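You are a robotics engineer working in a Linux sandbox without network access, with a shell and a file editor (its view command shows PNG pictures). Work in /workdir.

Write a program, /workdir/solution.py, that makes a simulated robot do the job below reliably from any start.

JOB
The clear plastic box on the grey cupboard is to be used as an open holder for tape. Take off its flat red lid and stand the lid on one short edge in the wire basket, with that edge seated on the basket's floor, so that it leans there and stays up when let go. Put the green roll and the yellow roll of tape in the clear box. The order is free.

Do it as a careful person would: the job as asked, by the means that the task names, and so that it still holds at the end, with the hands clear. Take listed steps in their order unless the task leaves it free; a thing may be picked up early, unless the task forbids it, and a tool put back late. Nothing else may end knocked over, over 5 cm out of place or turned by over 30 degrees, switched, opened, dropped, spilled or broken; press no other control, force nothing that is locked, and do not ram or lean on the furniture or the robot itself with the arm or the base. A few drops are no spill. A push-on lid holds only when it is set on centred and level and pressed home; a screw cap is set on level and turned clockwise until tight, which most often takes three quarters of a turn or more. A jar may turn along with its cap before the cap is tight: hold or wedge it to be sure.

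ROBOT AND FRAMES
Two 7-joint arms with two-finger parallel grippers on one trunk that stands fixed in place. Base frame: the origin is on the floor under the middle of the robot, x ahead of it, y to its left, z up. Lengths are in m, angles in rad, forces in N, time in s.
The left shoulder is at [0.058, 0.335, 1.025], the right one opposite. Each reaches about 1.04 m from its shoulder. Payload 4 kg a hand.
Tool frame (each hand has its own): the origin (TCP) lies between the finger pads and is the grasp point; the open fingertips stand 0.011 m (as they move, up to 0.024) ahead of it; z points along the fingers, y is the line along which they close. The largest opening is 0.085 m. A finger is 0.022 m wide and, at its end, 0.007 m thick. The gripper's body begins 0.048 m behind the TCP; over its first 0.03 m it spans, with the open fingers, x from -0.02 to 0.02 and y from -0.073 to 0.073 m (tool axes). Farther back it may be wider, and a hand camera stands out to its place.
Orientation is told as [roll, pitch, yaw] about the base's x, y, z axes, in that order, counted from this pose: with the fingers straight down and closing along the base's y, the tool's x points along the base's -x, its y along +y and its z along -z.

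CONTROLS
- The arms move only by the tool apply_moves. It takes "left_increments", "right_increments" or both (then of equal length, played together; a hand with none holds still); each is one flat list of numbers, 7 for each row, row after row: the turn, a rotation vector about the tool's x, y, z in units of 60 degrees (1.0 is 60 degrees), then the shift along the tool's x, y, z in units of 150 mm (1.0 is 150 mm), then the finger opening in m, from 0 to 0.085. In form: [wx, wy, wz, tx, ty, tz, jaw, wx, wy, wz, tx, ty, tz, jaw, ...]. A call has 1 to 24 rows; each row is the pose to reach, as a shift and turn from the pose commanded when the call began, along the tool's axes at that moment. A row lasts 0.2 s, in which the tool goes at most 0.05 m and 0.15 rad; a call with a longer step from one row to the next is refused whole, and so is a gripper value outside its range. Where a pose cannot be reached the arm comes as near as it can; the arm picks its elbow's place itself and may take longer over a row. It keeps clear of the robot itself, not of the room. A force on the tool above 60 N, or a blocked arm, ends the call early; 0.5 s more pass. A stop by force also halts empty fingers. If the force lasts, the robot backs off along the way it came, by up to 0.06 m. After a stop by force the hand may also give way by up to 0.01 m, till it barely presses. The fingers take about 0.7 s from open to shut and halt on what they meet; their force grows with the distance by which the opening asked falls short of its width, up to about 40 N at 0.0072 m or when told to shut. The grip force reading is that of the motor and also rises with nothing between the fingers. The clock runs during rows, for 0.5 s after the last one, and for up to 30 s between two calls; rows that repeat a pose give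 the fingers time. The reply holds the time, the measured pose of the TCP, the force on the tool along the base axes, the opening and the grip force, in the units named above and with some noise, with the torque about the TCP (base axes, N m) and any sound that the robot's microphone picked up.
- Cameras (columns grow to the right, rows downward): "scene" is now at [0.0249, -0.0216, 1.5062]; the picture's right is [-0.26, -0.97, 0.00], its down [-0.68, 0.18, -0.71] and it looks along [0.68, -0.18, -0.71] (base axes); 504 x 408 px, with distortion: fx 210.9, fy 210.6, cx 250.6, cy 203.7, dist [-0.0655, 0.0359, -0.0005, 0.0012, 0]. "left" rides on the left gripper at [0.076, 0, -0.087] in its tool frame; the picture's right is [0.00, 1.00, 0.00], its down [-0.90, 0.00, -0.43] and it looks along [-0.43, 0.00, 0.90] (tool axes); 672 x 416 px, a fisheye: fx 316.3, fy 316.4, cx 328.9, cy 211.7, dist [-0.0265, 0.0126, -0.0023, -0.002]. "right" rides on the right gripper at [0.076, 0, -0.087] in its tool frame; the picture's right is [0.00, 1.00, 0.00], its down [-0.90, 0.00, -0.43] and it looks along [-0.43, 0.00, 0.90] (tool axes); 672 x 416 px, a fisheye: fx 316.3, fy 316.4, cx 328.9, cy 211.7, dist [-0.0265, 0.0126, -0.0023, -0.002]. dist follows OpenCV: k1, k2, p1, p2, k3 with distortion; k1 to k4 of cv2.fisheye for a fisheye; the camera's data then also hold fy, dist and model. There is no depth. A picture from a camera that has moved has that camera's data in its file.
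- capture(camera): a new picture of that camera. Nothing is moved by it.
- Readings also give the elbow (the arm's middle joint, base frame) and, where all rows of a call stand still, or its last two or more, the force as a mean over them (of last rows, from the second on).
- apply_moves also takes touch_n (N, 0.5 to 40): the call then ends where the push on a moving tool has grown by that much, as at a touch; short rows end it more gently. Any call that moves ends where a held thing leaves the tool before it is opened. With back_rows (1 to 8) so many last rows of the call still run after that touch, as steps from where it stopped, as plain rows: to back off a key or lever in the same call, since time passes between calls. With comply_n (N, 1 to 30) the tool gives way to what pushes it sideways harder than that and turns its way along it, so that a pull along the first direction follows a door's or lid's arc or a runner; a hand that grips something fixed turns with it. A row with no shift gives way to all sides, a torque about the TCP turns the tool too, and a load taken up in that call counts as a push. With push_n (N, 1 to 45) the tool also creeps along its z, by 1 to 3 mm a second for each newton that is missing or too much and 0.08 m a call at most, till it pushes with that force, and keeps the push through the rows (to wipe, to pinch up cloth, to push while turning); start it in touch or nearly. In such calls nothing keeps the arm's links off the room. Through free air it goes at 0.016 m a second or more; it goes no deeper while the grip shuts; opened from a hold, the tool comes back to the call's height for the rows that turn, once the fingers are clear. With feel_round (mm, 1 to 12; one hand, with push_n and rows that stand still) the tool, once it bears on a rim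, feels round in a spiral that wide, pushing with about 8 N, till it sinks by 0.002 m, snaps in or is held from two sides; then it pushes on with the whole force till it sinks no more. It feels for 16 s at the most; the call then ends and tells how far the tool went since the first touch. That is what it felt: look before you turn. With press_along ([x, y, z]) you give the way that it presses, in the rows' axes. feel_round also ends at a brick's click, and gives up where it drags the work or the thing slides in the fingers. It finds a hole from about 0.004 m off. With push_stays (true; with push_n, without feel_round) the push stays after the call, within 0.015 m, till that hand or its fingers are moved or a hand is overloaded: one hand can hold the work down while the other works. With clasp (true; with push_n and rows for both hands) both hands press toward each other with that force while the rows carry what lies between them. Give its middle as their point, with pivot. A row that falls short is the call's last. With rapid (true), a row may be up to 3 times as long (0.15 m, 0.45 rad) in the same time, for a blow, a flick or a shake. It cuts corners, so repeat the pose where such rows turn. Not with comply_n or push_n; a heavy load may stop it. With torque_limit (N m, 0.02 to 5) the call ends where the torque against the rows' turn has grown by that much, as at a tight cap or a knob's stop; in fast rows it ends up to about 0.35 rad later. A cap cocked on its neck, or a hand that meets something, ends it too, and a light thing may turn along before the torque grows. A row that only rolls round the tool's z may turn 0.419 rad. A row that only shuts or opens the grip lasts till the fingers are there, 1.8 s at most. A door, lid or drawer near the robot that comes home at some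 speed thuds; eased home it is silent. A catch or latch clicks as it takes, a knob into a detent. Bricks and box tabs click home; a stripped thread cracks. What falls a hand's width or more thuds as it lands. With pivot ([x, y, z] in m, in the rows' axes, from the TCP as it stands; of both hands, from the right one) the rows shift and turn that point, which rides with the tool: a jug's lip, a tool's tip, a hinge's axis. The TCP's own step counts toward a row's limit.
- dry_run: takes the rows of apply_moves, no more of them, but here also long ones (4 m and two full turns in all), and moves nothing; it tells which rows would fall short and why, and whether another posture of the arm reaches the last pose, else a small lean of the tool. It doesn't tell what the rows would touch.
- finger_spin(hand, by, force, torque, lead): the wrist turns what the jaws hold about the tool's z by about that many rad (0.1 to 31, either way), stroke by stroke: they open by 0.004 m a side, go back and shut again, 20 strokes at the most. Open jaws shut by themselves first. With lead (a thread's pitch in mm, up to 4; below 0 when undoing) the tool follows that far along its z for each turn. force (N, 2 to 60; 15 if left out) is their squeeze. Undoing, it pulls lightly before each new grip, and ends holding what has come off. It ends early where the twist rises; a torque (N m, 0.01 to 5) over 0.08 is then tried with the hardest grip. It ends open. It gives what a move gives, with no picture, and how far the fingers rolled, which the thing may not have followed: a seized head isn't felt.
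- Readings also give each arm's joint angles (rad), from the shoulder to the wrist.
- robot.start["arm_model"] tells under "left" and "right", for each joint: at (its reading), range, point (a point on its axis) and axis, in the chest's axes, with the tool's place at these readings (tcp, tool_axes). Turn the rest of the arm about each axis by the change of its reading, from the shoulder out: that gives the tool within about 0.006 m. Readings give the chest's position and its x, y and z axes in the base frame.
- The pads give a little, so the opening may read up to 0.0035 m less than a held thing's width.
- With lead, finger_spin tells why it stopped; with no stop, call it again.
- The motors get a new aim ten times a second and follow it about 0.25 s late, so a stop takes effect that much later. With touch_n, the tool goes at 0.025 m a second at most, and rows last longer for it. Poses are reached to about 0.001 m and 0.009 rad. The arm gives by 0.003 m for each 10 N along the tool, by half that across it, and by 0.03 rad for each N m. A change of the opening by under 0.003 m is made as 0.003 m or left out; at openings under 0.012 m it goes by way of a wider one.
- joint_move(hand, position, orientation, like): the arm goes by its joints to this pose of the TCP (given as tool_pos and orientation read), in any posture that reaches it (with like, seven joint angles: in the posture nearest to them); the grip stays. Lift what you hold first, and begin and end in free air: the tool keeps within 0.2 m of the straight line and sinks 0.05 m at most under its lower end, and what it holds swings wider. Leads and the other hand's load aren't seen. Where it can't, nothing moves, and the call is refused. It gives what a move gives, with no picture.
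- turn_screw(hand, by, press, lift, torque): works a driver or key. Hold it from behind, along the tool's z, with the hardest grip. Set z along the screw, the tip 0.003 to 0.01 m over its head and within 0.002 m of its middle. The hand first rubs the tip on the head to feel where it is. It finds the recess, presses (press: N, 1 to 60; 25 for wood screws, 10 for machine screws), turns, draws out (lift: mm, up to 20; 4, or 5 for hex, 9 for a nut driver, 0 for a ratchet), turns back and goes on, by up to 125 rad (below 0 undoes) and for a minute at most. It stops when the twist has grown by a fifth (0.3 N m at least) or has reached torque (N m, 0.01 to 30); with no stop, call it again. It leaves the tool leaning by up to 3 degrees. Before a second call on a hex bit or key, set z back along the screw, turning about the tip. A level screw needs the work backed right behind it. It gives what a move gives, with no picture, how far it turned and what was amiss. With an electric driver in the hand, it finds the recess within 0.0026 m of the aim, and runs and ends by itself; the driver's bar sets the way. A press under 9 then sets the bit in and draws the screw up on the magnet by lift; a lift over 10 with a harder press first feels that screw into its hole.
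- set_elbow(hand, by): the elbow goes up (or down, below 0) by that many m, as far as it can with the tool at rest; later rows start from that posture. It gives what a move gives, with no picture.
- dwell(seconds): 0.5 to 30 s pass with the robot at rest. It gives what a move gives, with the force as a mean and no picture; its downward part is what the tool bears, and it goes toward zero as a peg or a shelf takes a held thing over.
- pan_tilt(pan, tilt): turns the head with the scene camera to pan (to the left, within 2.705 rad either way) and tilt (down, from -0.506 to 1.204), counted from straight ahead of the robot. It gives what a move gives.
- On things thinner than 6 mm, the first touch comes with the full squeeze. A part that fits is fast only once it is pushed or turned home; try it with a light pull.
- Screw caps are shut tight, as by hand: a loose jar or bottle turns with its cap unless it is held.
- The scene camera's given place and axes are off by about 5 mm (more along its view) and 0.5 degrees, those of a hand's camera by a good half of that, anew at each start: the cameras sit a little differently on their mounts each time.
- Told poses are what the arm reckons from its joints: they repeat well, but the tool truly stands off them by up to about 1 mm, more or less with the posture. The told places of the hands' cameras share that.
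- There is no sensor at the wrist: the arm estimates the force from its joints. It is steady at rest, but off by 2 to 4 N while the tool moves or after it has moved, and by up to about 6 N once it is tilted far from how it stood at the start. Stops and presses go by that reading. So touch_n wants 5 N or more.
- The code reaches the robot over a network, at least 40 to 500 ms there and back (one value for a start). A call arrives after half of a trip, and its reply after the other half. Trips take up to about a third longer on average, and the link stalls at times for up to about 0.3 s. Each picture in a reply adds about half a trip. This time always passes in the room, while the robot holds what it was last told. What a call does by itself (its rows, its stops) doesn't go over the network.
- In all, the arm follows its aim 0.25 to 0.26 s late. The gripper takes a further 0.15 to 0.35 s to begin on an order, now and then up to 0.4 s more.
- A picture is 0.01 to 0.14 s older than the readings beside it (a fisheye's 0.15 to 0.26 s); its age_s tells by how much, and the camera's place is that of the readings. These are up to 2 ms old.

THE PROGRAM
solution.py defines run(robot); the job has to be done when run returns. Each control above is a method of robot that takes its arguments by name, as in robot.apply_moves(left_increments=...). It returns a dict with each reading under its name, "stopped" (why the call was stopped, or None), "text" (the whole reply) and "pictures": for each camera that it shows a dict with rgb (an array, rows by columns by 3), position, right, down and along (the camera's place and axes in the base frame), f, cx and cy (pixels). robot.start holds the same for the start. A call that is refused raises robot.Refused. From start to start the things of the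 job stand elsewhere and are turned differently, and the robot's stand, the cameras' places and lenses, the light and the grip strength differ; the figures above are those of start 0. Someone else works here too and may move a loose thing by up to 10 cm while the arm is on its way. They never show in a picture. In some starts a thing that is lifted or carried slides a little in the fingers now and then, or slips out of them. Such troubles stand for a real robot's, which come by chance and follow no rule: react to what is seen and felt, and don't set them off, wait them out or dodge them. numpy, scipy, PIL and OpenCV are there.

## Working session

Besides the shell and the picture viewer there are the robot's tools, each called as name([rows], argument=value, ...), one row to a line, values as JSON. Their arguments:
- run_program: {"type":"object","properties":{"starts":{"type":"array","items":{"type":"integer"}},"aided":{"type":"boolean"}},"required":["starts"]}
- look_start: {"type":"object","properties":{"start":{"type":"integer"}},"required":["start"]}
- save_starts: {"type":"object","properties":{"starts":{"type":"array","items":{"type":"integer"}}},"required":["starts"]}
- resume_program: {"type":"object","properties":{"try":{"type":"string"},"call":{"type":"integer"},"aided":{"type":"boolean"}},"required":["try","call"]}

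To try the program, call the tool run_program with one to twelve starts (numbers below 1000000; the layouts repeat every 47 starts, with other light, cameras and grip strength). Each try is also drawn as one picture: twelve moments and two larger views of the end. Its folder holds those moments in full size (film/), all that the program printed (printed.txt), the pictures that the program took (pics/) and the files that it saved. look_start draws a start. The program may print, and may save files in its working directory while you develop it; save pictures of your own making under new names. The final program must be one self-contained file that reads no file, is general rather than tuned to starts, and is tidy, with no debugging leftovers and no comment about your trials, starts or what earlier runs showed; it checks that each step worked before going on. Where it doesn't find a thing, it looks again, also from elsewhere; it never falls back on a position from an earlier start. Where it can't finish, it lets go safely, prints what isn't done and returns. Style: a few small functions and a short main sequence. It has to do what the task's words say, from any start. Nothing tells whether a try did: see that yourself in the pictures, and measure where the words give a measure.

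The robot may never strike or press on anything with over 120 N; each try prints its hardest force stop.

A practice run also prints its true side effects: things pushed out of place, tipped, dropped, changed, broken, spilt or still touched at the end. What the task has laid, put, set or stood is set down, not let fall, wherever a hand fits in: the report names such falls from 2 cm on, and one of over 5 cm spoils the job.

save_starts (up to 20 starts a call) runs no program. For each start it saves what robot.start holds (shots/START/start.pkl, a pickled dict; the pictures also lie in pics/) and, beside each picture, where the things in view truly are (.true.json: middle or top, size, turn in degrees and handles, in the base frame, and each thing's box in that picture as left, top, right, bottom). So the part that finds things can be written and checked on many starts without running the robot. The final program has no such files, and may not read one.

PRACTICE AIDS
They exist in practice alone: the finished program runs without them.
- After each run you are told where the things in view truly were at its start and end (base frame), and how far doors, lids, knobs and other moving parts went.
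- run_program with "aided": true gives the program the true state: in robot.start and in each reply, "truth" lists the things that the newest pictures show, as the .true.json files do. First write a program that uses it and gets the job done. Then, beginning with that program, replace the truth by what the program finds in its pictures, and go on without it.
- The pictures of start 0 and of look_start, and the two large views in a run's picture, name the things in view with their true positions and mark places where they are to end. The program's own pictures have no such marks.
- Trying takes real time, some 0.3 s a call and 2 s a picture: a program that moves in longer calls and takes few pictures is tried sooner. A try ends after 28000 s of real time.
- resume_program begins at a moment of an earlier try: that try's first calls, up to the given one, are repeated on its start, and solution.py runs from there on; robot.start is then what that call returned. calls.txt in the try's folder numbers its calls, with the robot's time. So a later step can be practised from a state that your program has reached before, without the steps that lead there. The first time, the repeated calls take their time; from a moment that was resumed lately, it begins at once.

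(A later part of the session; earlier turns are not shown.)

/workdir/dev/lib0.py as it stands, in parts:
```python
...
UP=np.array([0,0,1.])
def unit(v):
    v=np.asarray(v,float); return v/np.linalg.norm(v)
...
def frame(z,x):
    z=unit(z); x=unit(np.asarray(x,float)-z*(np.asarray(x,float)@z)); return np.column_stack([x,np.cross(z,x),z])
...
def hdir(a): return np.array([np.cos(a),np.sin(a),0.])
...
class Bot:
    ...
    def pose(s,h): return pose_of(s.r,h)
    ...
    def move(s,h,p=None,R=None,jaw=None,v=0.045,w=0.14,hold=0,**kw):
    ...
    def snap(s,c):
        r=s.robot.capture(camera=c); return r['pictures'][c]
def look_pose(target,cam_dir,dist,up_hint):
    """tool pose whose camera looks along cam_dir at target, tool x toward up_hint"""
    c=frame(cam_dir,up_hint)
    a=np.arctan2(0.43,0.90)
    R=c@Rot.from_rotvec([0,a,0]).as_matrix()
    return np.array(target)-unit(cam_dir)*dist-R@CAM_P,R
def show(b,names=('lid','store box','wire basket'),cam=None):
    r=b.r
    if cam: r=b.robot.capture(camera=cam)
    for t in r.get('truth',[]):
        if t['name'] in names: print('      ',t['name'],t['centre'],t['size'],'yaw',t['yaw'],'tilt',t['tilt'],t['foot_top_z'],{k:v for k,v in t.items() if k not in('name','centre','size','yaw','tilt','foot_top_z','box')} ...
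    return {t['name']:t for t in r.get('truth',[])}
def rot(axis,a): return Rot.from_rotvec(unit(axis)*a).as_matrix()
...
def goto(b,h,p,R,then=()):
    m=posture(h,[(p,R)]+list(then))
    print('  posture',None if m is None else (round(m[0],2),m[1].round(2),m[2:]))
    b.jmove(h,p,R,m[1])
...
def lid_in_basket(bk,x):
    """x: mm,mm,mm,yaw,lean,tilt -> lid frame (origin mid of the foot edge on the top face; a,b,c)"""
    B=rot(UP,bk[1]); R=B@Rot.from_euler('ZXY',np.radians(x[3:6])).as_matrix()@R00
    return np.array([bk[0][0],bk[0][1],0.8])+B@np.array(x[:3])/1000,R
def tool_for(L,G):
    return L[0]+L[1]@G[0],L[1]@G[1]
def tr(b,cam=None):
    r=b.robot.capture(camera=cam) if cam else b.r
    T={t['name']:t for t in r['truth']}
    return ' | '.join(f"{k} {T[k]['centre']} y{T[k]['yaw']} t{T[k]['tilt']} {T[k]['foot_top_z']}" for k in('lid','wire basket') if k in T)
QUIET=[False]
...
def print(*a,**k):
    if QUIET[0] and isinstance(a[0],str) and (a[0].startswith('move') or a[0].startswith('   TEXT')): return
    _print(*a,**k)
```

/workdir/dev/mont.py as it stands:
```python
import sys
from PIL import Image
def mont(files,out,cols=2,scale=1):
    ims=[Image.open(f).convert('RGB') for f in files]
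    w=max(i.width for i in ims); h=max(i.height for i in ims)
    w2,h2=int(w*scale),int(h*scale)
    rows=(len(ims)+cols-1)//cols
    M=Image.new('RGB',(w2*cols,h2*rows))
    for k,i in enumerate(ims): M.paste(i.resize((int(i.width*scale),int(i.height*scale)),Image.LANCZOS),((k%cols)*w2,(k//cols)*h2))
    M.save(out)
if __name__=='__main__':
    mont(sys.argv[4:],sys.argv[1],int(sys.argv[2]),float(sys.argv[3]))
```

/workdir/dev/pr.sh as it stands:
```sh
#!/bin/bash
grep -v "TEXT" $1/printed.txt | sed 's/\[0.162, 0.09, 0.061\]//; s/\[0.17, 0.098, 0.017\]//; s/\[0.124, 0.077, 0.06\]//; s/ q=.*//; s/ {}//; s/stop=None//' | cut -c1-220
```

```bash
cd /workdir && cat dev/e4.py dev/e5.py dev/e6.py; grep -vE "^move|TEXT" runs/007_start13/printed.txt | cut -c1-200 | head -50; python3 -c "
from PIL import Image
i=Image.open('runs/014_start13/film.png').crop((640,600,1280,1000)).resize((1920,1200),Image.LANCZOS); i.crop((600,150,1920,750)).save('m.png')"
```

```text
def run(robot):
    b=Bot(robot)
    T={t['name']:t for t in robot.start['truth']}
    c=np.array(T['lid']['centre']); a=np.radians(T['lid']['yaw']); u=hdir(a); n=hdir(a-np.pi/2)
    h='right'
    p,R=b.pose(h)
    b.move('left',b.pose('left')[0]+[-0.05,0.15,0.05])
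    b.move(h,p,rot(UP,-1.0)@R,jaw=0.034)
    tl=np.radians(12)
    z=u*np.cos(tl)-UP*np.sin(tl)
    R=frame(z,-n)
    tip=c-u*(0.085-0.009); tip[2]=0.8595
    g=tip-z*0.0225
    b.move(h,g-0.05*u+0.1*UP,R); show(b,cam=h)
    b.move(h,g-0.04*u,R,v=0.02); show(b,cam=h)
    b.move(h,g,R,v=0.005,touch_n=6); show(b,cam=h)
    b.move(h,jaw=0.0,hold=3); show(b,cam=h)
    for k in range(3):
        b.move(h,b.cmd[h][0]+0.006*UP,v=0.002,hold=2); show(b)
    show(b,cam=h)
    b.move(h,b.cmd[h][0]+0.04*UP,v=0.005,hold=2); show(b,cam=h); b.snap('scene')
def probe(b,h,d,heights,half):
    tl=np.radians(20)
    z=d*np.cos(tl)-UP*np.sin(tl); R=frame(z,UP)
    edge=R@np.array([0.011,0,0.024])
    first=True
    for hz in heights:
        c=np.array(show(b,('store box',),cam=None if not first else 'scene')['store box']['centre'])
        e=c-d*(half+0.012); e[2]=hz
        if first: b.move(h,e-edge+0.1*UP-0.03*d,R); b.snap(h); first=False
        b.move(h,e-edge,R,v=0.02)
        b.move(h,e-edge+d*0.027,R,v=0.003)
        c2=np.array(show(b,('store box',),cam=h)['store box']['centre'])
        p,Rm=b.pose(h); q=p+Rm@np.array([0.011,0,0.024])
        print('PROBE',h,hz,'edge rel',round((q-c2)@d,4),'z',q[2].round(4),'moved',round((c2-c)@d,4))
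        b.move(h,b.cmd[h][0]-d*0.03,R,v=0.02)
    b.move(h,b.cmd[h][0]-d*0.03+0.15*UP,R)
def run(robot):
    b=Bot(robot)
    T={t['name']:t for t in robot.start['truth']}
    c=np.array(T['lid']['centre']); a=np.radians(T['lid']['yaw']); u=hdir(a); n=hdir(a-np.pi/2)
    h='right'
    p,R=b.pose(h)
    b.move('left',b.pose('left')[0]+[-0.05,0.15,0.05],rot(UP,2.5)@b.pose('left')[1],jaw=0)
    b.move(h,p,rot(UP,-1.8)@R,jaw=0.0)
    probe(b,h,u,[0.86,0.847,0.841,0.835,0.828],0.085)
    b.move(h,p)
    probe(b,'left',n,[0.86,0.847,0.841,0.83],0.049)
def run(robot):
    b=Bot(robot)
    T={t['name']:t for t in robot.start['truth']}
    c=np.array(T['lid']['centre']); a=np.radians(T['lid']['yaw']); u=hdir(a); n=hdir(a-np.pi/2)
    h='left'
    p,R=b.pose(h)
    b.move(h,p,rot(UP,1.5)@R,jaw=0.030)
    tl=np.radians(10)
    z=n*np.cos(tl)-UP*np.sin(tl)
    R=frame(z,-u)
    tip=c-n*(0.049-0.0095); tip[2]=0.859
    g=tip-z*0.0237
    b.move(h,g-0.05*n+0.1*UP,R); show(b,cam=h)
    b.move(h,g-0.03*n,R,v=0.02); show(b,cam=h)
    b.move(h,g,R,v=0.005,touch_n=6); show(b,cam=h)
    b.move(h,jaw=0.0,hold=3); show(b,cam=h)
    for k in range(3):
        b.move(h,b.cmd[h][0]+0.006*UP,v=0.002,hold=2); show(b)
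    show(b,cam=h)
    b.move(h,b.cmd[h][0]+0.04*UP,v=0.005,hold=2); show(b,cam=h); b.snap('scene')
       store box [0.78, -0.094, 0.83] [0.162, 0.09, 0.061] yaw 43.0 tilt 0 [0.8, 0.861] {}
       store box [0.792, -0.083, 0.83] [0.162, 0.09, 0.061] yaw 43.0 tilt 0 [0.8, 0.861] {}
PROBE right 0.86 edge rel -0.086 z 0.86 moved 0.0163
       store box [0.792, -0.083, 0.83] [0.162, 0.09, 0.061] yaw 43.0 tilt 0 [0.8, 0.861] {}
       store box [0.804, -0.072, 0.83] [0.162, 0.09, 0.061] yaw 43.0 tilt 0 [0.8, 0.861] {}
PROBE right 0.847 edge rel -0.0853 z 0.8474 moved 0.0163
       store box [0.804, -0.072, 0.83] [0.162, 0.09, 0.061] yaw 43.0 tilt 0 [0.8, 0.861] {}
       store box [0.815, -0.061, 0.83] [0.162, 0.09, 0.061] yaw 43.0 tilt 0 [0.8, 0.861] {}
PROBE right 0.841 edge rel -0.0849 z 0.8413 moved 0.0155
       store box [0.815, -0.061, 0.83] [0.162, 0.09, 0.061] yaw 43.0 tilt 0 [0.8, 0.861] {}
       store box [0.819, -0.057, 0.83] [0.162, 0.09, 0.061] yaw 43.0 tilt 0 [0.8, 0.861] {}
PROBE right 0.835 edge rel -0.0751 z 0.8349 moved 0.0057
       store box [0.819, -0.057, 0.83] [0.162, 0.09, 0.061] yaw 43.0 tilt 0 [0.8, 0.861] {}
       store box [0.823, -0.054, 0.83] [0.162, 0.09, 0.061] yaw 43.0 tilt 0 [0.8, 0.861] {}
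PROBE right 0.828 edge rel -0.075 z 0.8278 moved 0.005
       store box [0.823, -0.054, 0.83] [0.162, 0.09, 0.061] yaw 43.0 tilt 0 [0.8, 0.861] {}
       store box [0.833, -0.065, 0.83] [0.162, 0.09, 0.061] yaw 43.0 tilt 0 [0.8, 0.861] {}
PROBE left 0.86 edge rel -0.0488 z 0.8592 moved 0.0149
       store box [0.833, -0.065, 0.83] [0.162, 0.09, 0.061] yaw 43.0 tilt 0 [0.8, 0.861] {}
       store box [0.837, -0.069, 0.83] [0.162, 0.09, 0.061] yaw 43.0 tilt 0 [0.8, 0.861] {}
PROBE left 0.847 edge rel -0.0403 z 0.8464 moved 0.0057
       store box [0.837, -0.069, 0.83] [0.162, 0.09, 0.061] yaw 43.0 tilt 0 [0.8, 0.861] {}
       store box [0.84, -0.073, 0.83] [0.162, 0.09, 0.061] yaw 43.0 tilt 0 [0.8, 0.861] {}
PROBE left 0.841 edge rel -0.0391 z 0.84 moved 0.005
       store box [0.84, -0.073, 0.83] [0.162, 0.09, 0.061] yaw 43.0 tilt 0 [0.8, 0.861] {}
       store box [0.843, -0.076, 0.83] [0.162, 0.09, 0.061] yaw 43.0 tilt 0 [0.8, 0.861] {}
PROBE left 0.83 edge rel -0.0384 z 0.8298 moved 0.0042
```

View /workdir/m.png

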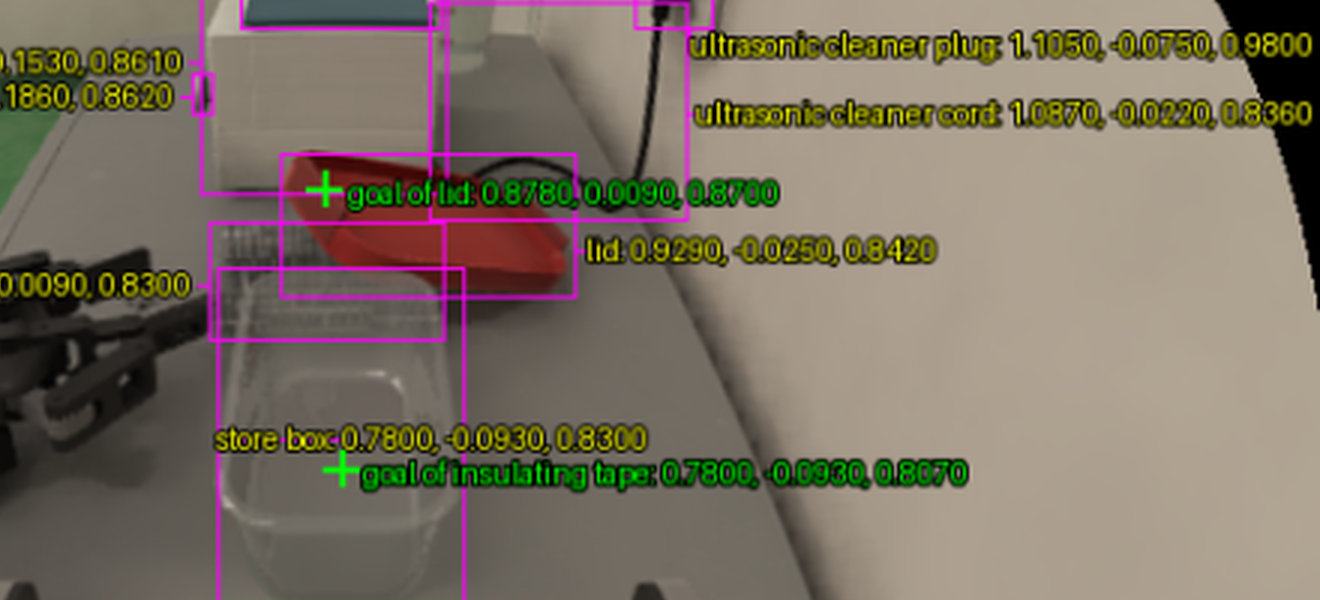

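```bash
cd /workdir && cat > dev/e15.py <<'EOF'
def bframe(b,cam=None,name='wire basket'):
    r=b.robot.capture(camera=cam) if cam else b.r
    t=[t for t in r['truth'] if t['name']==name][0]
    a=np.radians(t['yaw']); c=np.array(t['centre']); c[2]=0
    return c,hdir(a),hdir(a+np.pi/2),t
def run(robot):
    b=Bot(robot); h='left'; QUIET[0]=True
    c,x,y,t=bframe(b)
    R=frame(-UP,x); tip=np.array([0,0,0.0242])
    goto(b,h,c+0.03*x+0.95*UP,R)
    b.move(h,jaw=0.0,hold=2); bframe(b,h)
    def shove(px,py,d,dist,name,z,ang,obj='wire basket'):
        c,x,y,t=bframe(b,name=obj); Rr=frame(-UP,rot(UP,np.radians(ang))@x); d=unit(d)
        e=c+px*x+py*y+z*UP; D=(d[0]*x+d[1]*y)
        b.move(h,e*[1,1,0]+0.885*UP-Rr@tip,Rr); b.move(h,e-Rr@tip,Rr,v=0.02)
        b.move(h,e+D*dist-Rr@tip,Rr,v=0.002,hold=2)
        c,x,y,t=bframe(b,h,obj); pm,Rm=b.pose(h); q=pm+Rm@tip-c
        a=np.degrees(np.arctan2(Rm[:,0]@y,Rm[:,0]@x))
        print('SHOVE',name,round(q@x,4),round(q@y,4),q[2].round(4),'ang',a.round(1),'along x,y of tool',(q@Rm[:,0]).round(4),((q*[1,1,0])@Rm[:,1]).round(4),t['centre'],t['yaw'],t['tilt'],b.r[h+'_wrist_force'])
        b.move(h,e-Rr@tip+0.4*D*dist,Rr,v=0.02); b.move(h,e*[1,1,0]+0.885*UP-Rr@tip+0.4*D*dist,Rr)
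    shove(0.025,0,(0,1),0.026,'long wall in, width dir',0.826,-90)
    shove(0.025,0,(0,-1),0.026,'long wall in -, width dir',0.826,-90)
    shove(0.02,0.06,(0,-1),0.016,'long wall out, width dir',0.826,-90)
    shove(0.0,0.06,(0,-1),0.016,'post out, width dir',0.826,-90)
    shove(0.0,0.06,(0,-1),0.02,'post out high, width dir',0.85,-90)
    for a in (20,45,70):
        d=hdir(np.radians(180-a))[:2]; e=np.array([-0.059,0.023])+d*0.05
        shove(e[0],e[1],-d,0.021,f'corner {a}',0.855,90-a,'lid')
EOF
cat dev/lib0.py dev/e15.py > solution.py
```

```text
(no output)
```

run_program(starts=[27], aided=true)

```text
start 27: the program ran to its end; ended at 78 s after 51 calls; force stops 0; side effects: none; picture: runs/017_start27/film.png
truly, at the start (base frame, m): store box middle [0.789, 0.114, 0.83], turned 51.0 degrees; lid middle [0.789, 0.114, 0.859], turned 51.0 degrees; wire basket middle [0.701, 0.223, 0.83], turned 119.0 degrees; insulating tape middle [0.77, 0.393, 0.809], turned -53.0 degrees; insulating tape middle [0.686, -0.07, 0.809], turned 34.0 degrees
truly, at the end (base frame, m): store box middle [0.795, 0.116, 0.83], turned 53.0 degrees; lid middle [0.795, 0.116, 0.859], turned 53.0 degrees; wire basket middle [0.713, 0.23, 0.83], turned 117.0 degrees; insulating tape middle [0.77, 0.393, 0.809], turned -53.0 degrees; insulating tape middle [0.686, -0.07, 0.809], turned 34.0 degrees; buffed ring middle [0.76, 0.281, 0.801], turned 161.0 degrees; buffed ring middle [0.79, 0.3, 0.801], turned 61.0 degrees; ultrasonic cleaner middle [1.0, 0.393, 0.861], turned -129.0 degrees
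truly, parts that move: cleaner timer dial turns from 0 (shut) to 150 (open) degrees: 0 at the start, 0 to 0 on the way, 0 at the end; cleaner lid turns from 0 (shut) to 105 (open) degrees: -0 at the start, -0 to -0 on the way, -0 at the end; cleaner start key slides from 0 (shut) to 2 (open) mm: -0 at the start, -0 to -0 on the way, -0 at the end; right low cupboard door turns from 0 (shut) to 108 (open) degrees: 0 at the start, 0 to 0 on the way, 0 at the end
  posture (np.float64(0.55), array([-0.  ,  0.88, -0.37,  0.83,  0.28,  1.47, -2.34]), (0.3, False))
jmove left t=15.1 p=[0.6864 0.2495 0.9495] stop=None q=[0.021, 0.883, -0.291, 0.826, 0.222, 1.456, -2.313]
SHOVE long wall in, width dir 0.0251 0.0226 0.8264 ang -90.9 along x,y of tool -0.023 -0.0247 [0.698, 0.222, 0.83] 120.0 0 [-0.5, 1.3, -0.2]
SHOVE long wall in -, width dir 0.0248 -0.0225 0.8267 ang -89.0 along x,y of tool 0.0229 -0.0244 [0.7, 0.224, 0.83] 119.0 0 [-1.4, -0.5, 0.2]
SHOVE long wall out, width dir 0.0192 0.0502 0.8259 ang -88.0 along x,y of tool -0.0495 -0.0209 [0.705, 0.226, 0.83] 117.0 0 [-1.0, 1.1, 0.5]
SHOVE post out, width dir 0.0001 0.0489 0.8261 ang -90.1 along x,y of tool -0.0481 -0.0 [0.709, 0.228, 0.83] 117.0 0 [-1.3, -0.4, 0.0]
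SHOVE post out high, width dir -0.0001 0.0443 0.85 ang -90.1 along x,y of tool -0.0426 0.0002 [0.713, 0.23, 0.83] 117.0 0 [-1.5, 1.2, 0.5]
SHOVE corner 20 -0.0885 0.0362 0.8551 ang 68.8 along x,y of tool 0.0017 -0.0956 [0.792, 0.115, 0.859] 52.0 0 [-0.4, -0.5, 0.5]
SHOVE corner 45 -0.0796 0.0438 0.8551 ang 45.0 along x,y of tool -0.0236 -0.0872 [0.792, 0.115, 0.859] 52.0 0 [-1.3, 1.8, 0.6]
SHOVE corner 70 -0.071 0.0529 0.855 ang 19.0 along x,y of tool -0.0482 -0.0731 [0.795, 0.116, 0.859] 53.0 0 [-1.6, 0.9, 0.4]
```

```bash
cd /workdir && python3 - <<'EOF'
s=open('dev/e15.py').read()
s=s[:s.index("    shove(0.025,0,(0,1),0.026")]
s+='''    def corner(a,px,py,z,dist,ang=None):
        d=hdir(np.radians(180-a))[:2]; e=np.array([px,py])+d*0.016
        shove(e[0],e[1],-d,dist,f'corner {a} at {px},{py} z {z}',z,90-a if ang is None else ang,'lid')
    corner(45,-0.074,0.038,0.855,0.016)
    corner(45,-0.074,0.038,0.865,0.018)
    corner(45,-0.078,0.042,0.855,0.022,-45)
    corner(33,-0.080,0.033,0.855,0.015)
    corner(57,-0.069,0.044,0.855,0.015)
    corner(10,-0.085,0.025,0.855,0.013)
    corner(80,-0.06,0.049,0.855,0.013)
    corner(90,0.0,0.049,0.866,0.013)
    corner(0,-0.085,0.0,0.866,0.013)
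'''
open('dev/e16.py','w').write(s)
EOF
cat dev/lib0.py dev/e16.py > solution.py
```

```text
(no output)
```

run_program(starts=[27], aided=true)

```text
start 27: the program ran to its end; ended at 83 s after 57 calls; force stops 0; side effects: none; picture: runs/018_start27/film.png
truly, at the start (base frame, m): store box middle [0.789, 0.114, 0.83], turned 51.0 degrees; lid middle [0.789, 0.114, 0.859], turned 51.0 degrees; wire basket middle [0.701, 0.223, 0.83], turned 119.0 degrees; insulating tape middle [0.77, 0.393, 0.809], turned -53.0 degrees; insulating tape middle [0.686, -0.07, 0.809], turned 34.0 degrees
truly, at the end (base frame, m): store box middle [0.819, 0.119, 0.83], turned 59.0 degrees; lid middle [0.819, 0.119, 0.859], turned 59.0 degrees; wire basket middle [0.701, 0.223, 0.83], turned 119.0 degrees; insulating tape middle [0.77, 0.393, 0.809], turned -53.0 degrees; insulating tape middle [0.686, -0.07, 0.809], turned 34.0 degrees; buffed ring middle [0.76, 0.281, 0.801], turned 161.0 degrees; buffed ring middle [0.79, 0.3, 0.801], turned 61.0 degrees; buffed ring middle [0.801, 0.335, 0.801], turned -39.0 degrees; ultrasonic cleaner cord middle [1.083, 0.228, 0.836]; cleaner lid middle [1.007, 0.388, 0.926], turned to -0.0 degrees (shut 0.0, open 105.0); ultrasonic cleaner middle [1.0, 0.393, 0.861], turned -129.0 degrees
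truly, parts that move: cleaner timer dial turns from 0 (shut) to 150 (open) degrees: 0 at the start, 0 to 0 on the way, 0 at the end; cleaner lid turns from 0 (shut) to 105 (open) degrees: -0 at the start, -0 to -0 on the way, -0 at the end; cleaner start key slides from 0 (shut) to 2 (open) mm: -0 at the start, -0 to -0 on the way, -0 at the end
  posture (np.float64(0.55), array([-0.  ,  0.88, -0.37,  0.83,  0.28,  1.47, -2.34]), (0.3, False))
jmove left t=15.1 p=[0.6864 0.2495 0.9495] stop=None q=[0.021, 0.883, -0.291, 0.826, 0.222, 1.456, -2.313]
SHOVE corner 45 at -0.074,0.038 z 0.855 -0.0776 0.0448 0.8552 ang 43.0 along x,y of tool -0.0245 -0.0857 [0.795, 0.115, 0.859] 53.0 0 [-1.1, 0.5, -0.4]
SHOVE corner 45 at -0.074,0.038 z 0.865 -0.0753 0.038 0.865 ang 45.0 along x,y of tool -0.0246 -0.0801 [0.797, 0.116, 0.859] 53.0 0 [-0.9, 0.7, 0.4]
SHOVE corner 45 at -0.078,0.042 z 0.855 -0.0772 0.0428 0.8554 ang -46.0 along x,y of tool -0.081 0.0257 [0.802, 0.117, 0.859] 54.0 0 [-0.5, 0.8, 0.1]
SHOVE corner 33 at -0.08,0.033 z 0.855 -0.084 0.0391 0.8544 ang 55.0 along x,y of tool -0.0161 -0.0912 [0.806, 0.119, 0.859] 56.0 0 [-1.8, 0.3, 0.2]
SHOVE corner 57 at -0.069,0.044 z 0.855 -0.0731 0.0507 0.8548 ang 31.9 along x,y of tool -0.031 -0.0817 [0.812, 0.12, 0.859] 57.0 0 [-1.1, 0.8, 0.8]
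SHOVE corner 10 at -0.085,0.025 z 0.855 -0.0915 0.04 0.8672 ang 65.4 along x,y of tool -0.0104 -0.0998 [0.812, 0.12, 0.859] 57.0 0 [-2.3, 1.2, 0.4]
SHOVE corner 80 at -0.06,0.049 z 0.855 -0.0616 0.0607 0.8542 ang 7.8 along x,y of tool -0.0511 -0.0685 [0.819, 0.119, 0.859] 59.0 0 [-0.9, 2.0, 0.5]
SHOVE corner 90 at 0.0,0.049 z 0.866 -0.0235 0.0671 0.8742 ang 3.0 along x,y of tool -0.0121 -0.0683 [0.819, 0.119, 0.859] 59.0 0 [0.1, 0.5, 0.0]
SHOVE corner 0 at -0.085,0.0 z 0.866 -0.0372 0.0553 0.8716 ang 24.0 along x,y of tool -0.0097 -0.0656 [0.819, 0.119, 0.859] 59.0 0 [0.2, 1.8, -0.4]
```

```bash
cd /workdir && cat > dev/e17.py <<'EOF'
def lid_level(t,sign=1):
    c=np.array(t['centre']); c[2]=t['foot_top_z'][1]; u=hdir(np.radians(t['yaw']))*sign
    return c-0.085*u,np.column_stack([np.cross(u,-UP),u,-UP])
def rel(L,T): return L[1].T@(T[0]-L[0]),L[1].T@T[1]
def lid_from(T,G):
    R=T[1]@G[1].T; return T[0]-R@G[0],R
def run(robot):
    b=Bot(robot); b.jaw={'left':0.0,'right':0.0}
    T=show(b,cam='left')
    a=np.radians(T['lid']['yaw']); u=hdir(a)
    L=lid_level(T['lid']); GL=rel(L,b.pose('left'))
    b.move('right',jaw=0.085,hold=1)
    b.move('right',b.cmd['right'][0]-0.07*u+0.02*UP,v=0.01)
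    b.move('right',b.cmd['right'][0]-0.1*u+0.15*UP)
    b.move('left',b.cmd['left'][0]+0.12*UP)
    L=(np.array([0.42,0.0,1.05]),np.column_stack([[0,1,0],[1,0,0],[0,0,-1.]]))
    b.move('left',*tool_for(L,GL)); T=show(b,cam='left')
    L=lid_from(b.pose('left'),GL)
    GR=(np.array([-0.049+0.024-0.0237,0.125,0.0085]),frame([1,0,0],[0,1,0]))
    p,R=tool_for(L,GR)
    goto(b,'right',p-0.08*R[:,2],R,[(p,R)])
    b.move('right',p-0.05*R[:,2],R,jaw=0.04); b.snap('right')
    b.move('right',p,R,v=0.01); b.move('right',jaw=0.0,hold=2); show(b,cam='right')
    b.move('left',jaw=0.04,hold=2); p,R=b.cmd['left']; b.move('left',p-0.06*R[:,2]); T=show(b,cam='left'); show(b,cam='right')
    G=rel(L,b.pose('right')); print('G',G[0].round(4).tolist(),G[1].round(4).tolist())
    print('pred centre',(L[0]+L[1]@[0,0.085,0.0085]).round(4))
    b.move('left',*look_pose([0.5,0.0,1.04],[0.2,-1,0.3],0.22,[1,0,0])); b.snap('left')
    b.move('left',*look_pose([0.5,0.0,1.04],[0.0,-0.5,0.9],0.2,[1,0,0])); b.snap('left')
EOF
cat dev/lib0.py dev/e17.py > solution.py
```

```text
(no output)
```

resume_program(try="runs/012_start13", call=28, aided=true)

```text
start 13: the program ran to its end; ended at 80 s after 21 calls; force stops 0; side effects: store box/cap is still touched; picture: runs/019_start13/film.png
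truly, at the start (base frame, m): store box middle [0.78, -0.094, 0.83], turned 43.0 degrees; lid middle [0.78, -0.094, 0.859], turned 43.0 degrees; wire basket middle [0.876, 0.01, 0.83], turned 136.0 degrees; insulating tape middle [0.615, -0.105, 0.809], turned -49.0 degrees; insulating tape middle [0.544, -0.203, 0.809], turned 36.0 degrees
truly, at the end (base frame, m): store box middle [0.78, -0.093, 0.83], turned 43.0 degrees; lid middle [0.504, 0.0, 1.042], turned -2.0 degrees; wire basket middle [0.876, 0.01, 0.83], turned 136.0 degrees; insulating tape middle [0.615, -0.105, 0.809], turned -49.0 degrees; insulating tape middle [0.544, -0.203, 0.809], turned 36.0 degrees; buffed ring middle [0.775, 0.076, 0.801], turned 153.0 degrees; buffed ring middle [0.807, 0.09, 0.801], turned 53.0 degrees; buffed ring middle [0.824, 0.123, 0.801], turned -47.0 degrees
truly, parts that move: cleaner lid turns from 0 (shut) to 105 (open) degrees: -0 at the start, -0 to -0 on the way, -0 at the end; right low cupboard door turns from 0 (shut) to 108 (open) degrees: 0 at the start, 0 to 0 on the way, 0 at the end
3] [0.124, 0.077, 0.06] yaw 136.0 tilt 0 [0.8, 0.86] {}
  posture (0.58, array([-0.65,  1.  , -0.74,  1.68, -1.04,  1.22,  0.81]), (0.6, False))
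jmove right t=67.5 p=[ 0.5454 -0.1277  1.0412] stop=None q=[-0.646, 1.012, -0.728, 1.662, -1.033, 1.223, 0.812]
move right t=68.8 p=[ 0.545  -0.0971  1.0428] err=0.0013 ae=0.006 F=[-4.5, 0.2, 2.5] T=[-0.39, 0.14, -0.84] w=0.0409 gf=0.1 stop=None q=[-0.6, 1.018, -0.749, 1.684, -1.079, 1.168, 0.84]
move right t=70.5 p=[ 0.5452 -0.0478  1.0425] err=0.0007 ae=0.006 F=[-3.8, 0.4, 5.6] T=[-0.82, 0.08, -0.79] w=0.0409 gf=0.0 stop=None q=[-0.518, 1.026, -0.78, 1.702, -1.148, 1.077, 0.878]
move right t=72.5 p=[ 0.5451 -0.0482  1.042 ] err=0.0006 ae=0.007 F=[-4.9, 2.4, 5.3] T=[-0.78, 0.08, -0.96] w=0.0163 gf=41.1 stop=None q=[-0.52, 1.028, -0.78, 1.703, -1.148, 1.075, 0.88]
       store box [0.78, -0.093, 0.83] [0.162, 0.09, 0.061] yaw 43.0 tilt 0 [0.8, 0.861] {}
       lid [0.504, 0.0, 1.042] [0.17, 0.098, 0.017] yaw -2.0 tilt 1 [1.033, 1.052] {}
       wire basket [0.876, 0.01, 0.83] [0.124, 0.077, 0.06] yaw 136.0 tilt 0 [0.8, 0.86] {}
move left t=74.5 p=[0.5049 0.0683 1.0453] err=0.0005 ae=0.006 F=[0.9, 3.4, 0.7] T=[0.25, 0.23, -0.13] w=0.0395 gf=0.1 stop=None q=[-0.382, 0.726, -0.429, 1.826, 1.899, -1.243, -2.269]
move left t=75.5 p=[0.5057 0.1283 1.056 ] err=0.0017 ae=0.006 F=[0.5, 3.8, 0.7] T=[0.1, 0.09, -0.15] w=0.0395 gf=0.0 stop=None q=[-0.482, 0.709, -0.386, 1.787, 1.988, -1.367, -2.307]
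       store box [0.78, -0.093, 0.83] [0.162, 0.09, 0.061] yaw 43.0 tilt 0 [0.8, 0.861] {}
       lid [0.504, 0.0, 1.042] [0.17, 0.098, 0.017] yaw -2.0 tilt 0 [1.033, 1.051] {}
       wire basket [0.876, 0.01, 0.83] [0.124, 0.077, 0.06] yaw 136.0 tilt 0 [0.8, 0.86] {}
       store box [0.78, -0.093, 0.83] [0.162, 0.09, 0.061] yaw 43.0 tilt 0 [0.8, 0.861] {}
       lid [0.504, 0.0, 1.042] [0.17, 0.098, 0.017] yaw -2.0 tilt 0 [1.033, 1.051] {}
       wire basket [0.876, 0.01, 0.83] [0.124, 0.077, 0.06] yaw 136.0 tilt 0 [0.8, 0.86] {}
G [-0.049, 0.1247, 0.0078] [[0.0003, 0.0062, 1.0], [1.0, 0.001, -0.0003], [-0.001, 1.0, -0.0062]]
pred centre [5.0540e-01 1.0000e-03 1.0418e+00]
move left t=78.1 p=[0.4543 0.1    1.015 ] err=0.0074 ae=0.069 F=[4.9, 4.9, 3.3] T=[0.61, 0.36, -1.08] w=0.0395 gf=0.0 stop=None q=[-0.66, 1.29, -0.75, 2.529, 1.122, -1.269, -0.981]
move left t=80.0 p=[0.471  0.0472 0.9648] err=0.0052 ae=0.075 F=[4.9, 3.4, 3.9] T=[0.7, -0.23, -0.67] w=0.0395 gf=0.1 stop=None q=[-0.374, 1.993, -0.874, 1.881, 1.721, -1.56, -1.37]
```

```bash
cd /workdir && ls runs/019_start13/pics; tail -22 runs/019_start13/calls.txt; python3 dev/mont.py m.png 3 1 $(ls runs/019_start13/pics/*.png | tail -6)
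```

```text
038_right.json
038_right.png
039_left.json
039_left.png
046_left.json
046_left.png
050_right.json
050_right.png
054_right.json
054_right.png
057_left.json
057_left.png
058_right.json
058_right.png
061_left.json
061_left.png
063_left.json
063_left.png
28 50.1 s capture
29 50.3 s capture
30 51.7 s apply_moves
31 53.9 s apply_moves
32 55.7 s apply_moves
33 56.9 s apply_moves
34 58.9 s apply_moves
35 59.0 s capture
36 67.5 s joint_move
37 68.8 s apply_moves
38 68.9 s capture
39 70.5 s apply_moves
40 72.5 s apply_moves
41 72.7 s capture
42 74.5 s apply_moves
43 75.5 s apply_moves
44 75.6 s capture
45 75.7 s capture
46 78.1 s apply_moves
47 78.2 s capture
48 80.0 s apply_moves
49 80.1 s capture
```

View /workdir/m.png

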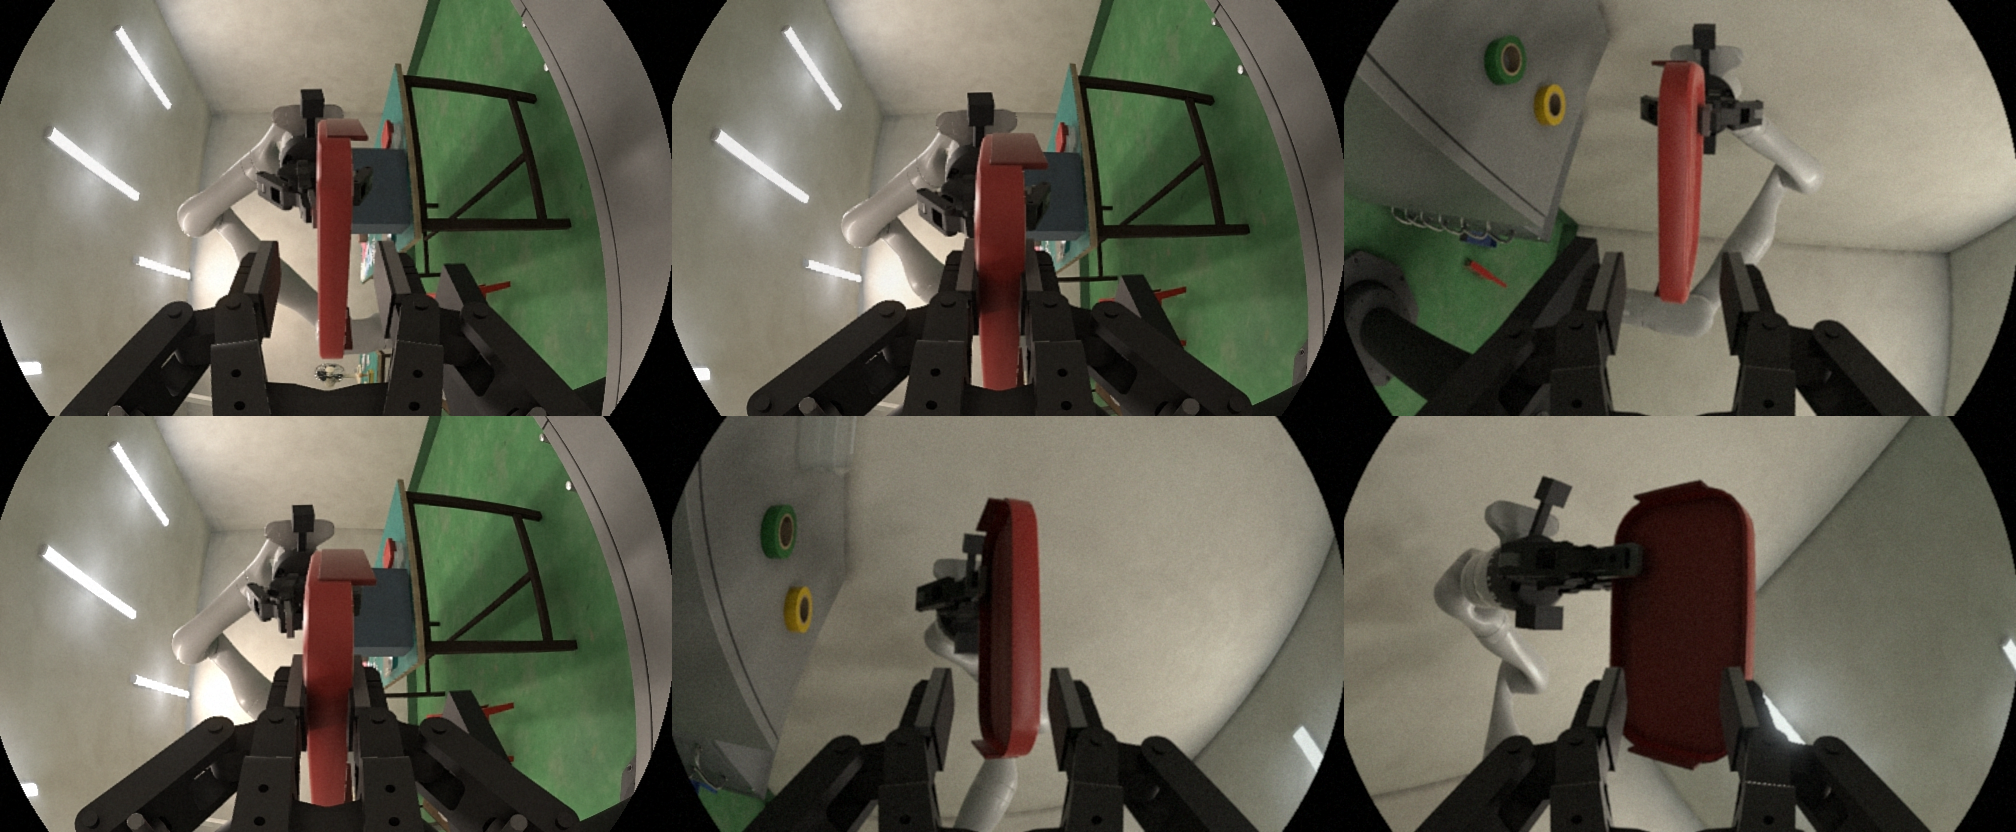

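```bash
cd /workdir && cat >> dev/lib0.py <<'EOF'
def lid_level(t,sign=1):
    c=np.array(t['centre']); c[2]=t['foot_top_z'][1]; u=hdir(np.radians(t['yaw']))*sign
    return c-0.085*u,np.column_stack([np.cross(u,-UP),u,-UP])
def rel(L,T): return L[1].T@(T[0]-L[0]),L[1].T@T[1]
def lid_from(T,G):
    R=T[1]@G[1].T; return T[0]-R@G[0],R
EOF
cat > dev/e18.py <<'EOF'
def run(robot):
    b=Bot(robot); b.jaw={'left':0.04,'right':0.0}; h='right'; QUIET[0]=True
    T=show(b,cam='left'); L=lid_level(T['lid']); G=rel(L,b.pose(h)); print('G',G[0].round(4).tolist(),G[1].round(4).tolist())
    b.move('left',*look_pose([0.69,0.0,0.83],[0.45,-0.8,-0.4],0.3,UP))
    bk=((0.69,0.0),0.0)
    pts=np.array([[s*49,24,c] for s in(1,-1) for c in(0,17)]+[[s*25,0,c] for s in(1,-1) for c in(0,26)])/1000
    first=True
    for lean,tilt in[(0,0),(0,10),(0,20),(0,30),(0,40),(0,50),(0,60),(0,75),(20,0),(-20,0),(40,0),(-40,0),(20,45),(-20,45)]:
        L=lid_in_basket(bk,[0,0,0,28,lean,tilt]); low=(pts@L[1].T)[:,2].min()
        L=(L[0]+UP*(0.009-low),L[1]); p,R=tool_for(L,G)
        if first: goto(b,h,p+0.1*UP,R); first=False
        b.move(h,p+0.015*UP,R); ok=b.move(h,p,R,hold=2)
        b.move(h,p-0.02*UP,R,v=0.0006,touch_n=3)
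        Lm=lid_from(b.pose(h),G); n=Lm[1].T@-UP
        print('TOUCH',lean,tilt,ok,'n',n.round(3),'support',round((Lm[0][2]-0.8)*1000,1),'model',round(-(pts@Lm[1].T)[:,2].min()*1000,1),'pred c',(Lm[0]+Lm[1]@[0,0.085,0.0085]).round(4),tr(b,'left'),b.r['stopped'] is not None)
        b.move(h,p+0.015*UP,R)
EOF
cat dev/lib0.py dev/e18.py > solution.py
```

```text
(no output)
```

resume_program(try="runs/019_start13", call=45, aided=true)

```text
start 13: the program crashed; ended at 79 s after 3 calls; force stops 0; side effects: store box/cap is still touched; picture: runs/020_start13/film.png
truly, at the start (base frame, m): store box middle [0.78, -0.094, 0.83], turned 43.0 degrees; lid middle [0.78, -0.094, 0.859], turned 43.0 degrees; wire basket middle [0.876, 0.01, 0.83], turned 136.0 degrees; insulating tape middle [0.615, -0.105, 0.809], turned -49.0 degrees; insulating tape middle [0.544, -0.203, 0.809], turned 36.0 degrees
truly, at the end (base frame, m): store box middle [0.78, -0.093, 0.83], turned 43.0 degrees; lid middle [0.505, 0.001, 1.042], turned -1.0 degrees; wire basket middle [0.876, 0.01, 0.83], turned 136.0 degrees; insulating tape middle [0.615, -0.105, 0.809], turned -49.0 degrees; insulating tape middle [0.544, -0.203, 0.809], turned 36.0 degrees; buffed ring middle [0.775, 0.076, 0.801], turned 153.0 degrees; buffed ring middle [0.807, 0.09, 0.801], turned 53.0 degrees; buffed ring middle [0.824, 0.123, 0.801], turned -47.0 degrees; ultrasonic cleaner middle [1.028, 0.153, 0.861], turned -137.0 degrees; cleaner lid middle [1.034, 0.147, 0.926], turned to -0.0 degrees (shut 0.0, open 105.0)
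truly, parts that move: cleaner lid turns from 0 (shut) to 105 (open) degrees: -0 at the start, -0 to -0 on the way, -0 at the end; right low cupboard door turns from 0 (shut) to 108 (open) degrees: 0 at the start, 0 to 0 on the way, 0 at the end
       store box [0.78, -0.093, 0.83] [0.162, 0.09, 0.061] yaw 43.0 tilt 0 [0.8, 0.861] {}
       lid [0.505, 0.001, 1.042] [0.17, 0.098, 0.017] yaw -1.0 tilt 0 [1.034, 1.051] {}
       wire basket [0.876, 0.01, 0.83] [0.124, 0.077, 0.06] yaw 136.0 tilt 0 [0.8, 0.86] {}
G [-0.0478, 0.1265, 0.0084] [[0.017, 0.0072, 0.9998], [0.9999, -0.0001, -0.017], [-0.0, 1.0, -0.0072]]
  posture (np.float64(0.33), array([ 0.13,  0.76, -0.44,  2.17,  0.03, -1.28,  0.29]), (0.3, True))
Traceback (most recent call last):
  File "solution.py", line 126, in run
    if first: goto(b,h,p+0.1*UP,R); first=False
              ~~~~^^^^^^^^^^^^^^^^
  File "solution.py", line 93, in goto
    b.jmove(h,p,R,m[1])
    ~~~~~~~^^^^^^^^^^^^
  File "solution.py", line 44, in jmove
    s.r=s.robot.joint_move(hand=h,position=[float(x) for x in p],orientation=rpy(R),**kw)
        ~~~~~~~~~~~~~~~~~~^^^^^^^^^^^^^^^^^^^^^^^^^^^^^^^^^^^^^^^^^^^^^^^^^^^^^^^^^^^^^^^
Refused: it found no way there; nothing moved
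```

```bash
cd /workdir && dev/pr.sh runs/020_start13 | cut -c1-175
```

```text
       store box [0.78, -0.093, 0.83]  yaw 43.0 tilt 0 [0.8, 0.861]
       lid [0.505, 0.001, 1.042]  yaw -1.0 tilt 0 [1.034, 1.051]
       wire basket [0.876, 0.01, 0.83]  yaw 136.0 tilt 0 [0.8, 0.86]
G [-0.0478, 0.1265, 0.0084] [[0.017, 0.0072, 0.9998], [0.9999, -0.0001, -0.017], [-0.0, 1.0, -0.0072]]
  posture (np.float64(0.33), array([ 0.13,  0.76, -0.44,  2.17,  0.03, -1.28,  0.29]), (0.3, True))
Traceback (most recent call last):
  File "solution.py", line 126, in run
    if first: goto(b,h,p+0.1*UP,R); first=False
              ~~~~^^^^^^^^^^^^^^^^
  File "solution.py", line 93, in goto
    b.jmove(h,p,R,m[1])
    ~~~~~~~^^^^^^^^^^^^
  File "solution.py", line 44, in jmove
    s.r=s.robot.joint_move(hand=h,position=[float(x) for x in p],orientation=rpy(R),**kw)
        ~~~~~~~~~~~~~~~~~~^^^^^^^^^^^^^^^^^^^^^^^^^^^^^^^^^^^^^^^^^^^^^^^^^^^^^^^^^^^^^^^
Refused: it found no way there; nothing moved
```

```bash
cd /workdir && sed -i 's/if first: goto(b,h,p+0.1\*UP,R); first=False/if first:\n            b.move(h,p+0.1*UP,R); print(b.r["right_joint angles"],b.r["right_elbow"]); b.r=robot.set_elbow(hand=h,by=0.15); print(b.r["right_joint angles"],b.r["right_elbow"],b.r["t"]); first=False/' dev/e18.py && cat dev/lib0.py dev/e18.py > solution.py
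```

```text
(no output)
```

resume_program(try="runs/019_start13", call=45, aided=true)

```text
start 13: the program ran to its end; ended at 195 s after 75 calls; force stops 0; side effects: store box/cap is still touched; picture: runs/021_start13/film.png
truly, at the start (base frame, m): store box middle [0.78, -0.094, 0.83], turned 43.0 degrees; lid middle [0.78, -0.094, 0.859], turned 43.0 degrees; wire basket middle [0.876, 0.01, 0.83], turned 136.0 degrees; insulating tape middle [0.615, -0.105, 0.809], turned -49.0 degrees; insulating tape middle [0.544, -0.203, 0.809], turned 36.0 degrees
truly, at the end (base frame, m): store box middle [0.78, -0.093, 0.83], turned 43.0 degrees; lid middle [0.732, 0.035, 0.899], turned 44.0 degrees; wire basket middle [0.876, 0.01, 0.83], turned 136.0 degrees; insulating tape middle [0.615, -0.105, 0.809], turned -49.0 degrees; insulating tape middle [0.544, -0.203, 0.809], turned 36.0 degrees; buffed ring middle [0.775, 0.076, 0.801], turned 153.0 degrees; buffed ring middle [0.807, 0.09, 0.801], turned 53.0 degrees; buffed ring middle [0.824, 0.123, 0.801], turned -47.0 degrees; cleaner timer dial middle [0.942, 0.186, 0.862], turned to 0.0 degrees (shut 0.0, open 150.0); cleaner lid middle [1.034, 0.147, 0.926], turned to -0.0 degrees (shut 0.0, open 105.0); ultrasonic cleaner middle [1.028, 0.153, 0.861], turned -137.0 degrees; cleaner start key middle [1.002, 0.228, 0.856], slid to -0.0 (shut 0.0, open 0.002); ultrasonic cleaner cord middle [1.087, -0.022, 0.836]; ultrasonic cleaner plug middle [1.105, -0.075, 0.98], turned -137.0 degrees
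truly, parts that move: cleaner lid turns from 0 (shut) to 105 (open) degrees: -0 at the start, -0 to -0 on the way, -0 at the end; cleaner timer dial turns from 0 (shut) to 150 (open) degrees: 0 at the start, 0 to 0 on the way, 0 at the end; cleaner start key slides from 0 (shut) to 2 (open) mm: -0 at the start, -0 to -0 on the way, -0 at the end
 True
TOUCH 0 20 True n [ 0.343 -0.939 -0.001] support 9.3 model 8.6 pred c [0.7197 0.0071 0.8891] lid [0.719, 0.007, 0.889] y28.0 t90 [0.792, 0.985] | wire basket [0.876, 0.01, 0.83] y136.0 t0 [0.8, 0.86] True
TOUCH 0 30 True n [ 0.5   -0.866  0.001] support 14.1 model 12.5 pred c [0.7313 0.0122 0.8877] lid [0.731, 0.012, 0.887] y28.0 t90 [0.79, 0.985] | wire basket [0.876, 0.01, 0.83] y136.0 t0 [0.8, 0.86] True
TOUCH 0 40 True n [ 0.643 -0.766 -0.002] support 20.3 model 16.1 pred c [0.7421 0.0175 0.8854] lid [0.741, 0.017, 0.885] y29.0 t91 [0.789, 0.981] | wire basket [0.876, 0.01, 0.83] y136.0 t0 [0.8, 0.86] True
TOUCH 0 50 True n [ 0.767 -0.641 -0.002] support 19.1 model 22.2 pred c [0.7519 0.0238 0.8736] lid [0.752, 0.023, 0.874] y28.0 t91 [0.782, 0.965] | wire basket [0.876, 0.01, 0.83] y136.0 t0 [0.8, 0.86] True
TOUCH 0 60 True n [ 0.864 -0.503  0.004] support 27.0 model 30.3 pred c [0.7592 0.0266 0.8697] lid [0.759, 0.026, 0.87] y28.0 t91 [0.785, 0.955] | wire basket [0.876, 0.01, 0.83] y136.0 t0 [0.8, 0.86] True
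TOUCH 0 75 False n [ 0.934 -0.358 -0.002] support 50.9 model 37.2 pred c [0.7613 0.0282 0.8814] lid [0.761, 0.028, 0.881] y28.0 t91 [0.806, 0.957] | wire basket [0.876, 0.01, 0.83] y136.0 t0 [0.8, 0.86] True
TOUCH 20 0 True n [ 0.002 -0.941  0.339] support 16.0 model 8.9 pred c [ 0.7076 -0.0326  0.8931] lid [0.707, -0.034, 0.893] y-61.0 t70 [0.809, 0.976] | wire basket [0.876, 0.01, 0.83] y136.0 t0 [0.8, 0.86] True
TOUCH -20 0 True n [-0.001 -0.941 -0.339] support 5.1 model 0.0 pred c [0.6794 0.0188 0.8879] lid [0.679, 0.018, 0.888] y117.0 t110 [0.805, 0.971] | wire basket [0.876, 0.01, 0.83] y136.0 t0 [0.8, 0.86] True
TOUCH 40 0 True n [-0.    -0.768  0.64 ] support 20.7 model 16.6 pred c [ 0.7195 -0.0541  0.8806] lid [0.719, -0.055, 0.88] y-61.0 t50 [0.809, 0.952] | wire basket [0.876, 0.01, 0.83] y136.0 t0 [0.8, 0.86] True
TOUCH -40 0 True n [-0.005 -0.767 -0.642] support -0.5 model 0.1 pred c [0.6665 0.0427 0.8702] lid [0.666, 0.042, 0.871] y118.0 t130 [0.8, 0.942] | wire basket [0.876, 0.01, 0.83] y136.0 t0 [0.8, 0.86] True
TOUCH 20 45 True n [ 0.667 -0.661  0.343] support 24.7 model 25.6 pred c [0.7565 0.0029 0.878 ] lid [0.752, -0.001, 0.876] y12.0 t72 [0.786, 0.966] | wire basket [0.876, 0.01, 0.83] y136.0 t0 [0.8, 0.86] True
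TOUCH -20 45 True n [ 0.664 -0.665 -0.343] support 12.2 model 16.6 pred c [0.7375 0.0384 0.8716] lid [0.733, 0.034, 0.871] y44.0 t112 [0.782, 0.96] | wire basket [0.876, 0.01, 0.83] y136.0 t0 [0.8, 0.86] True
```

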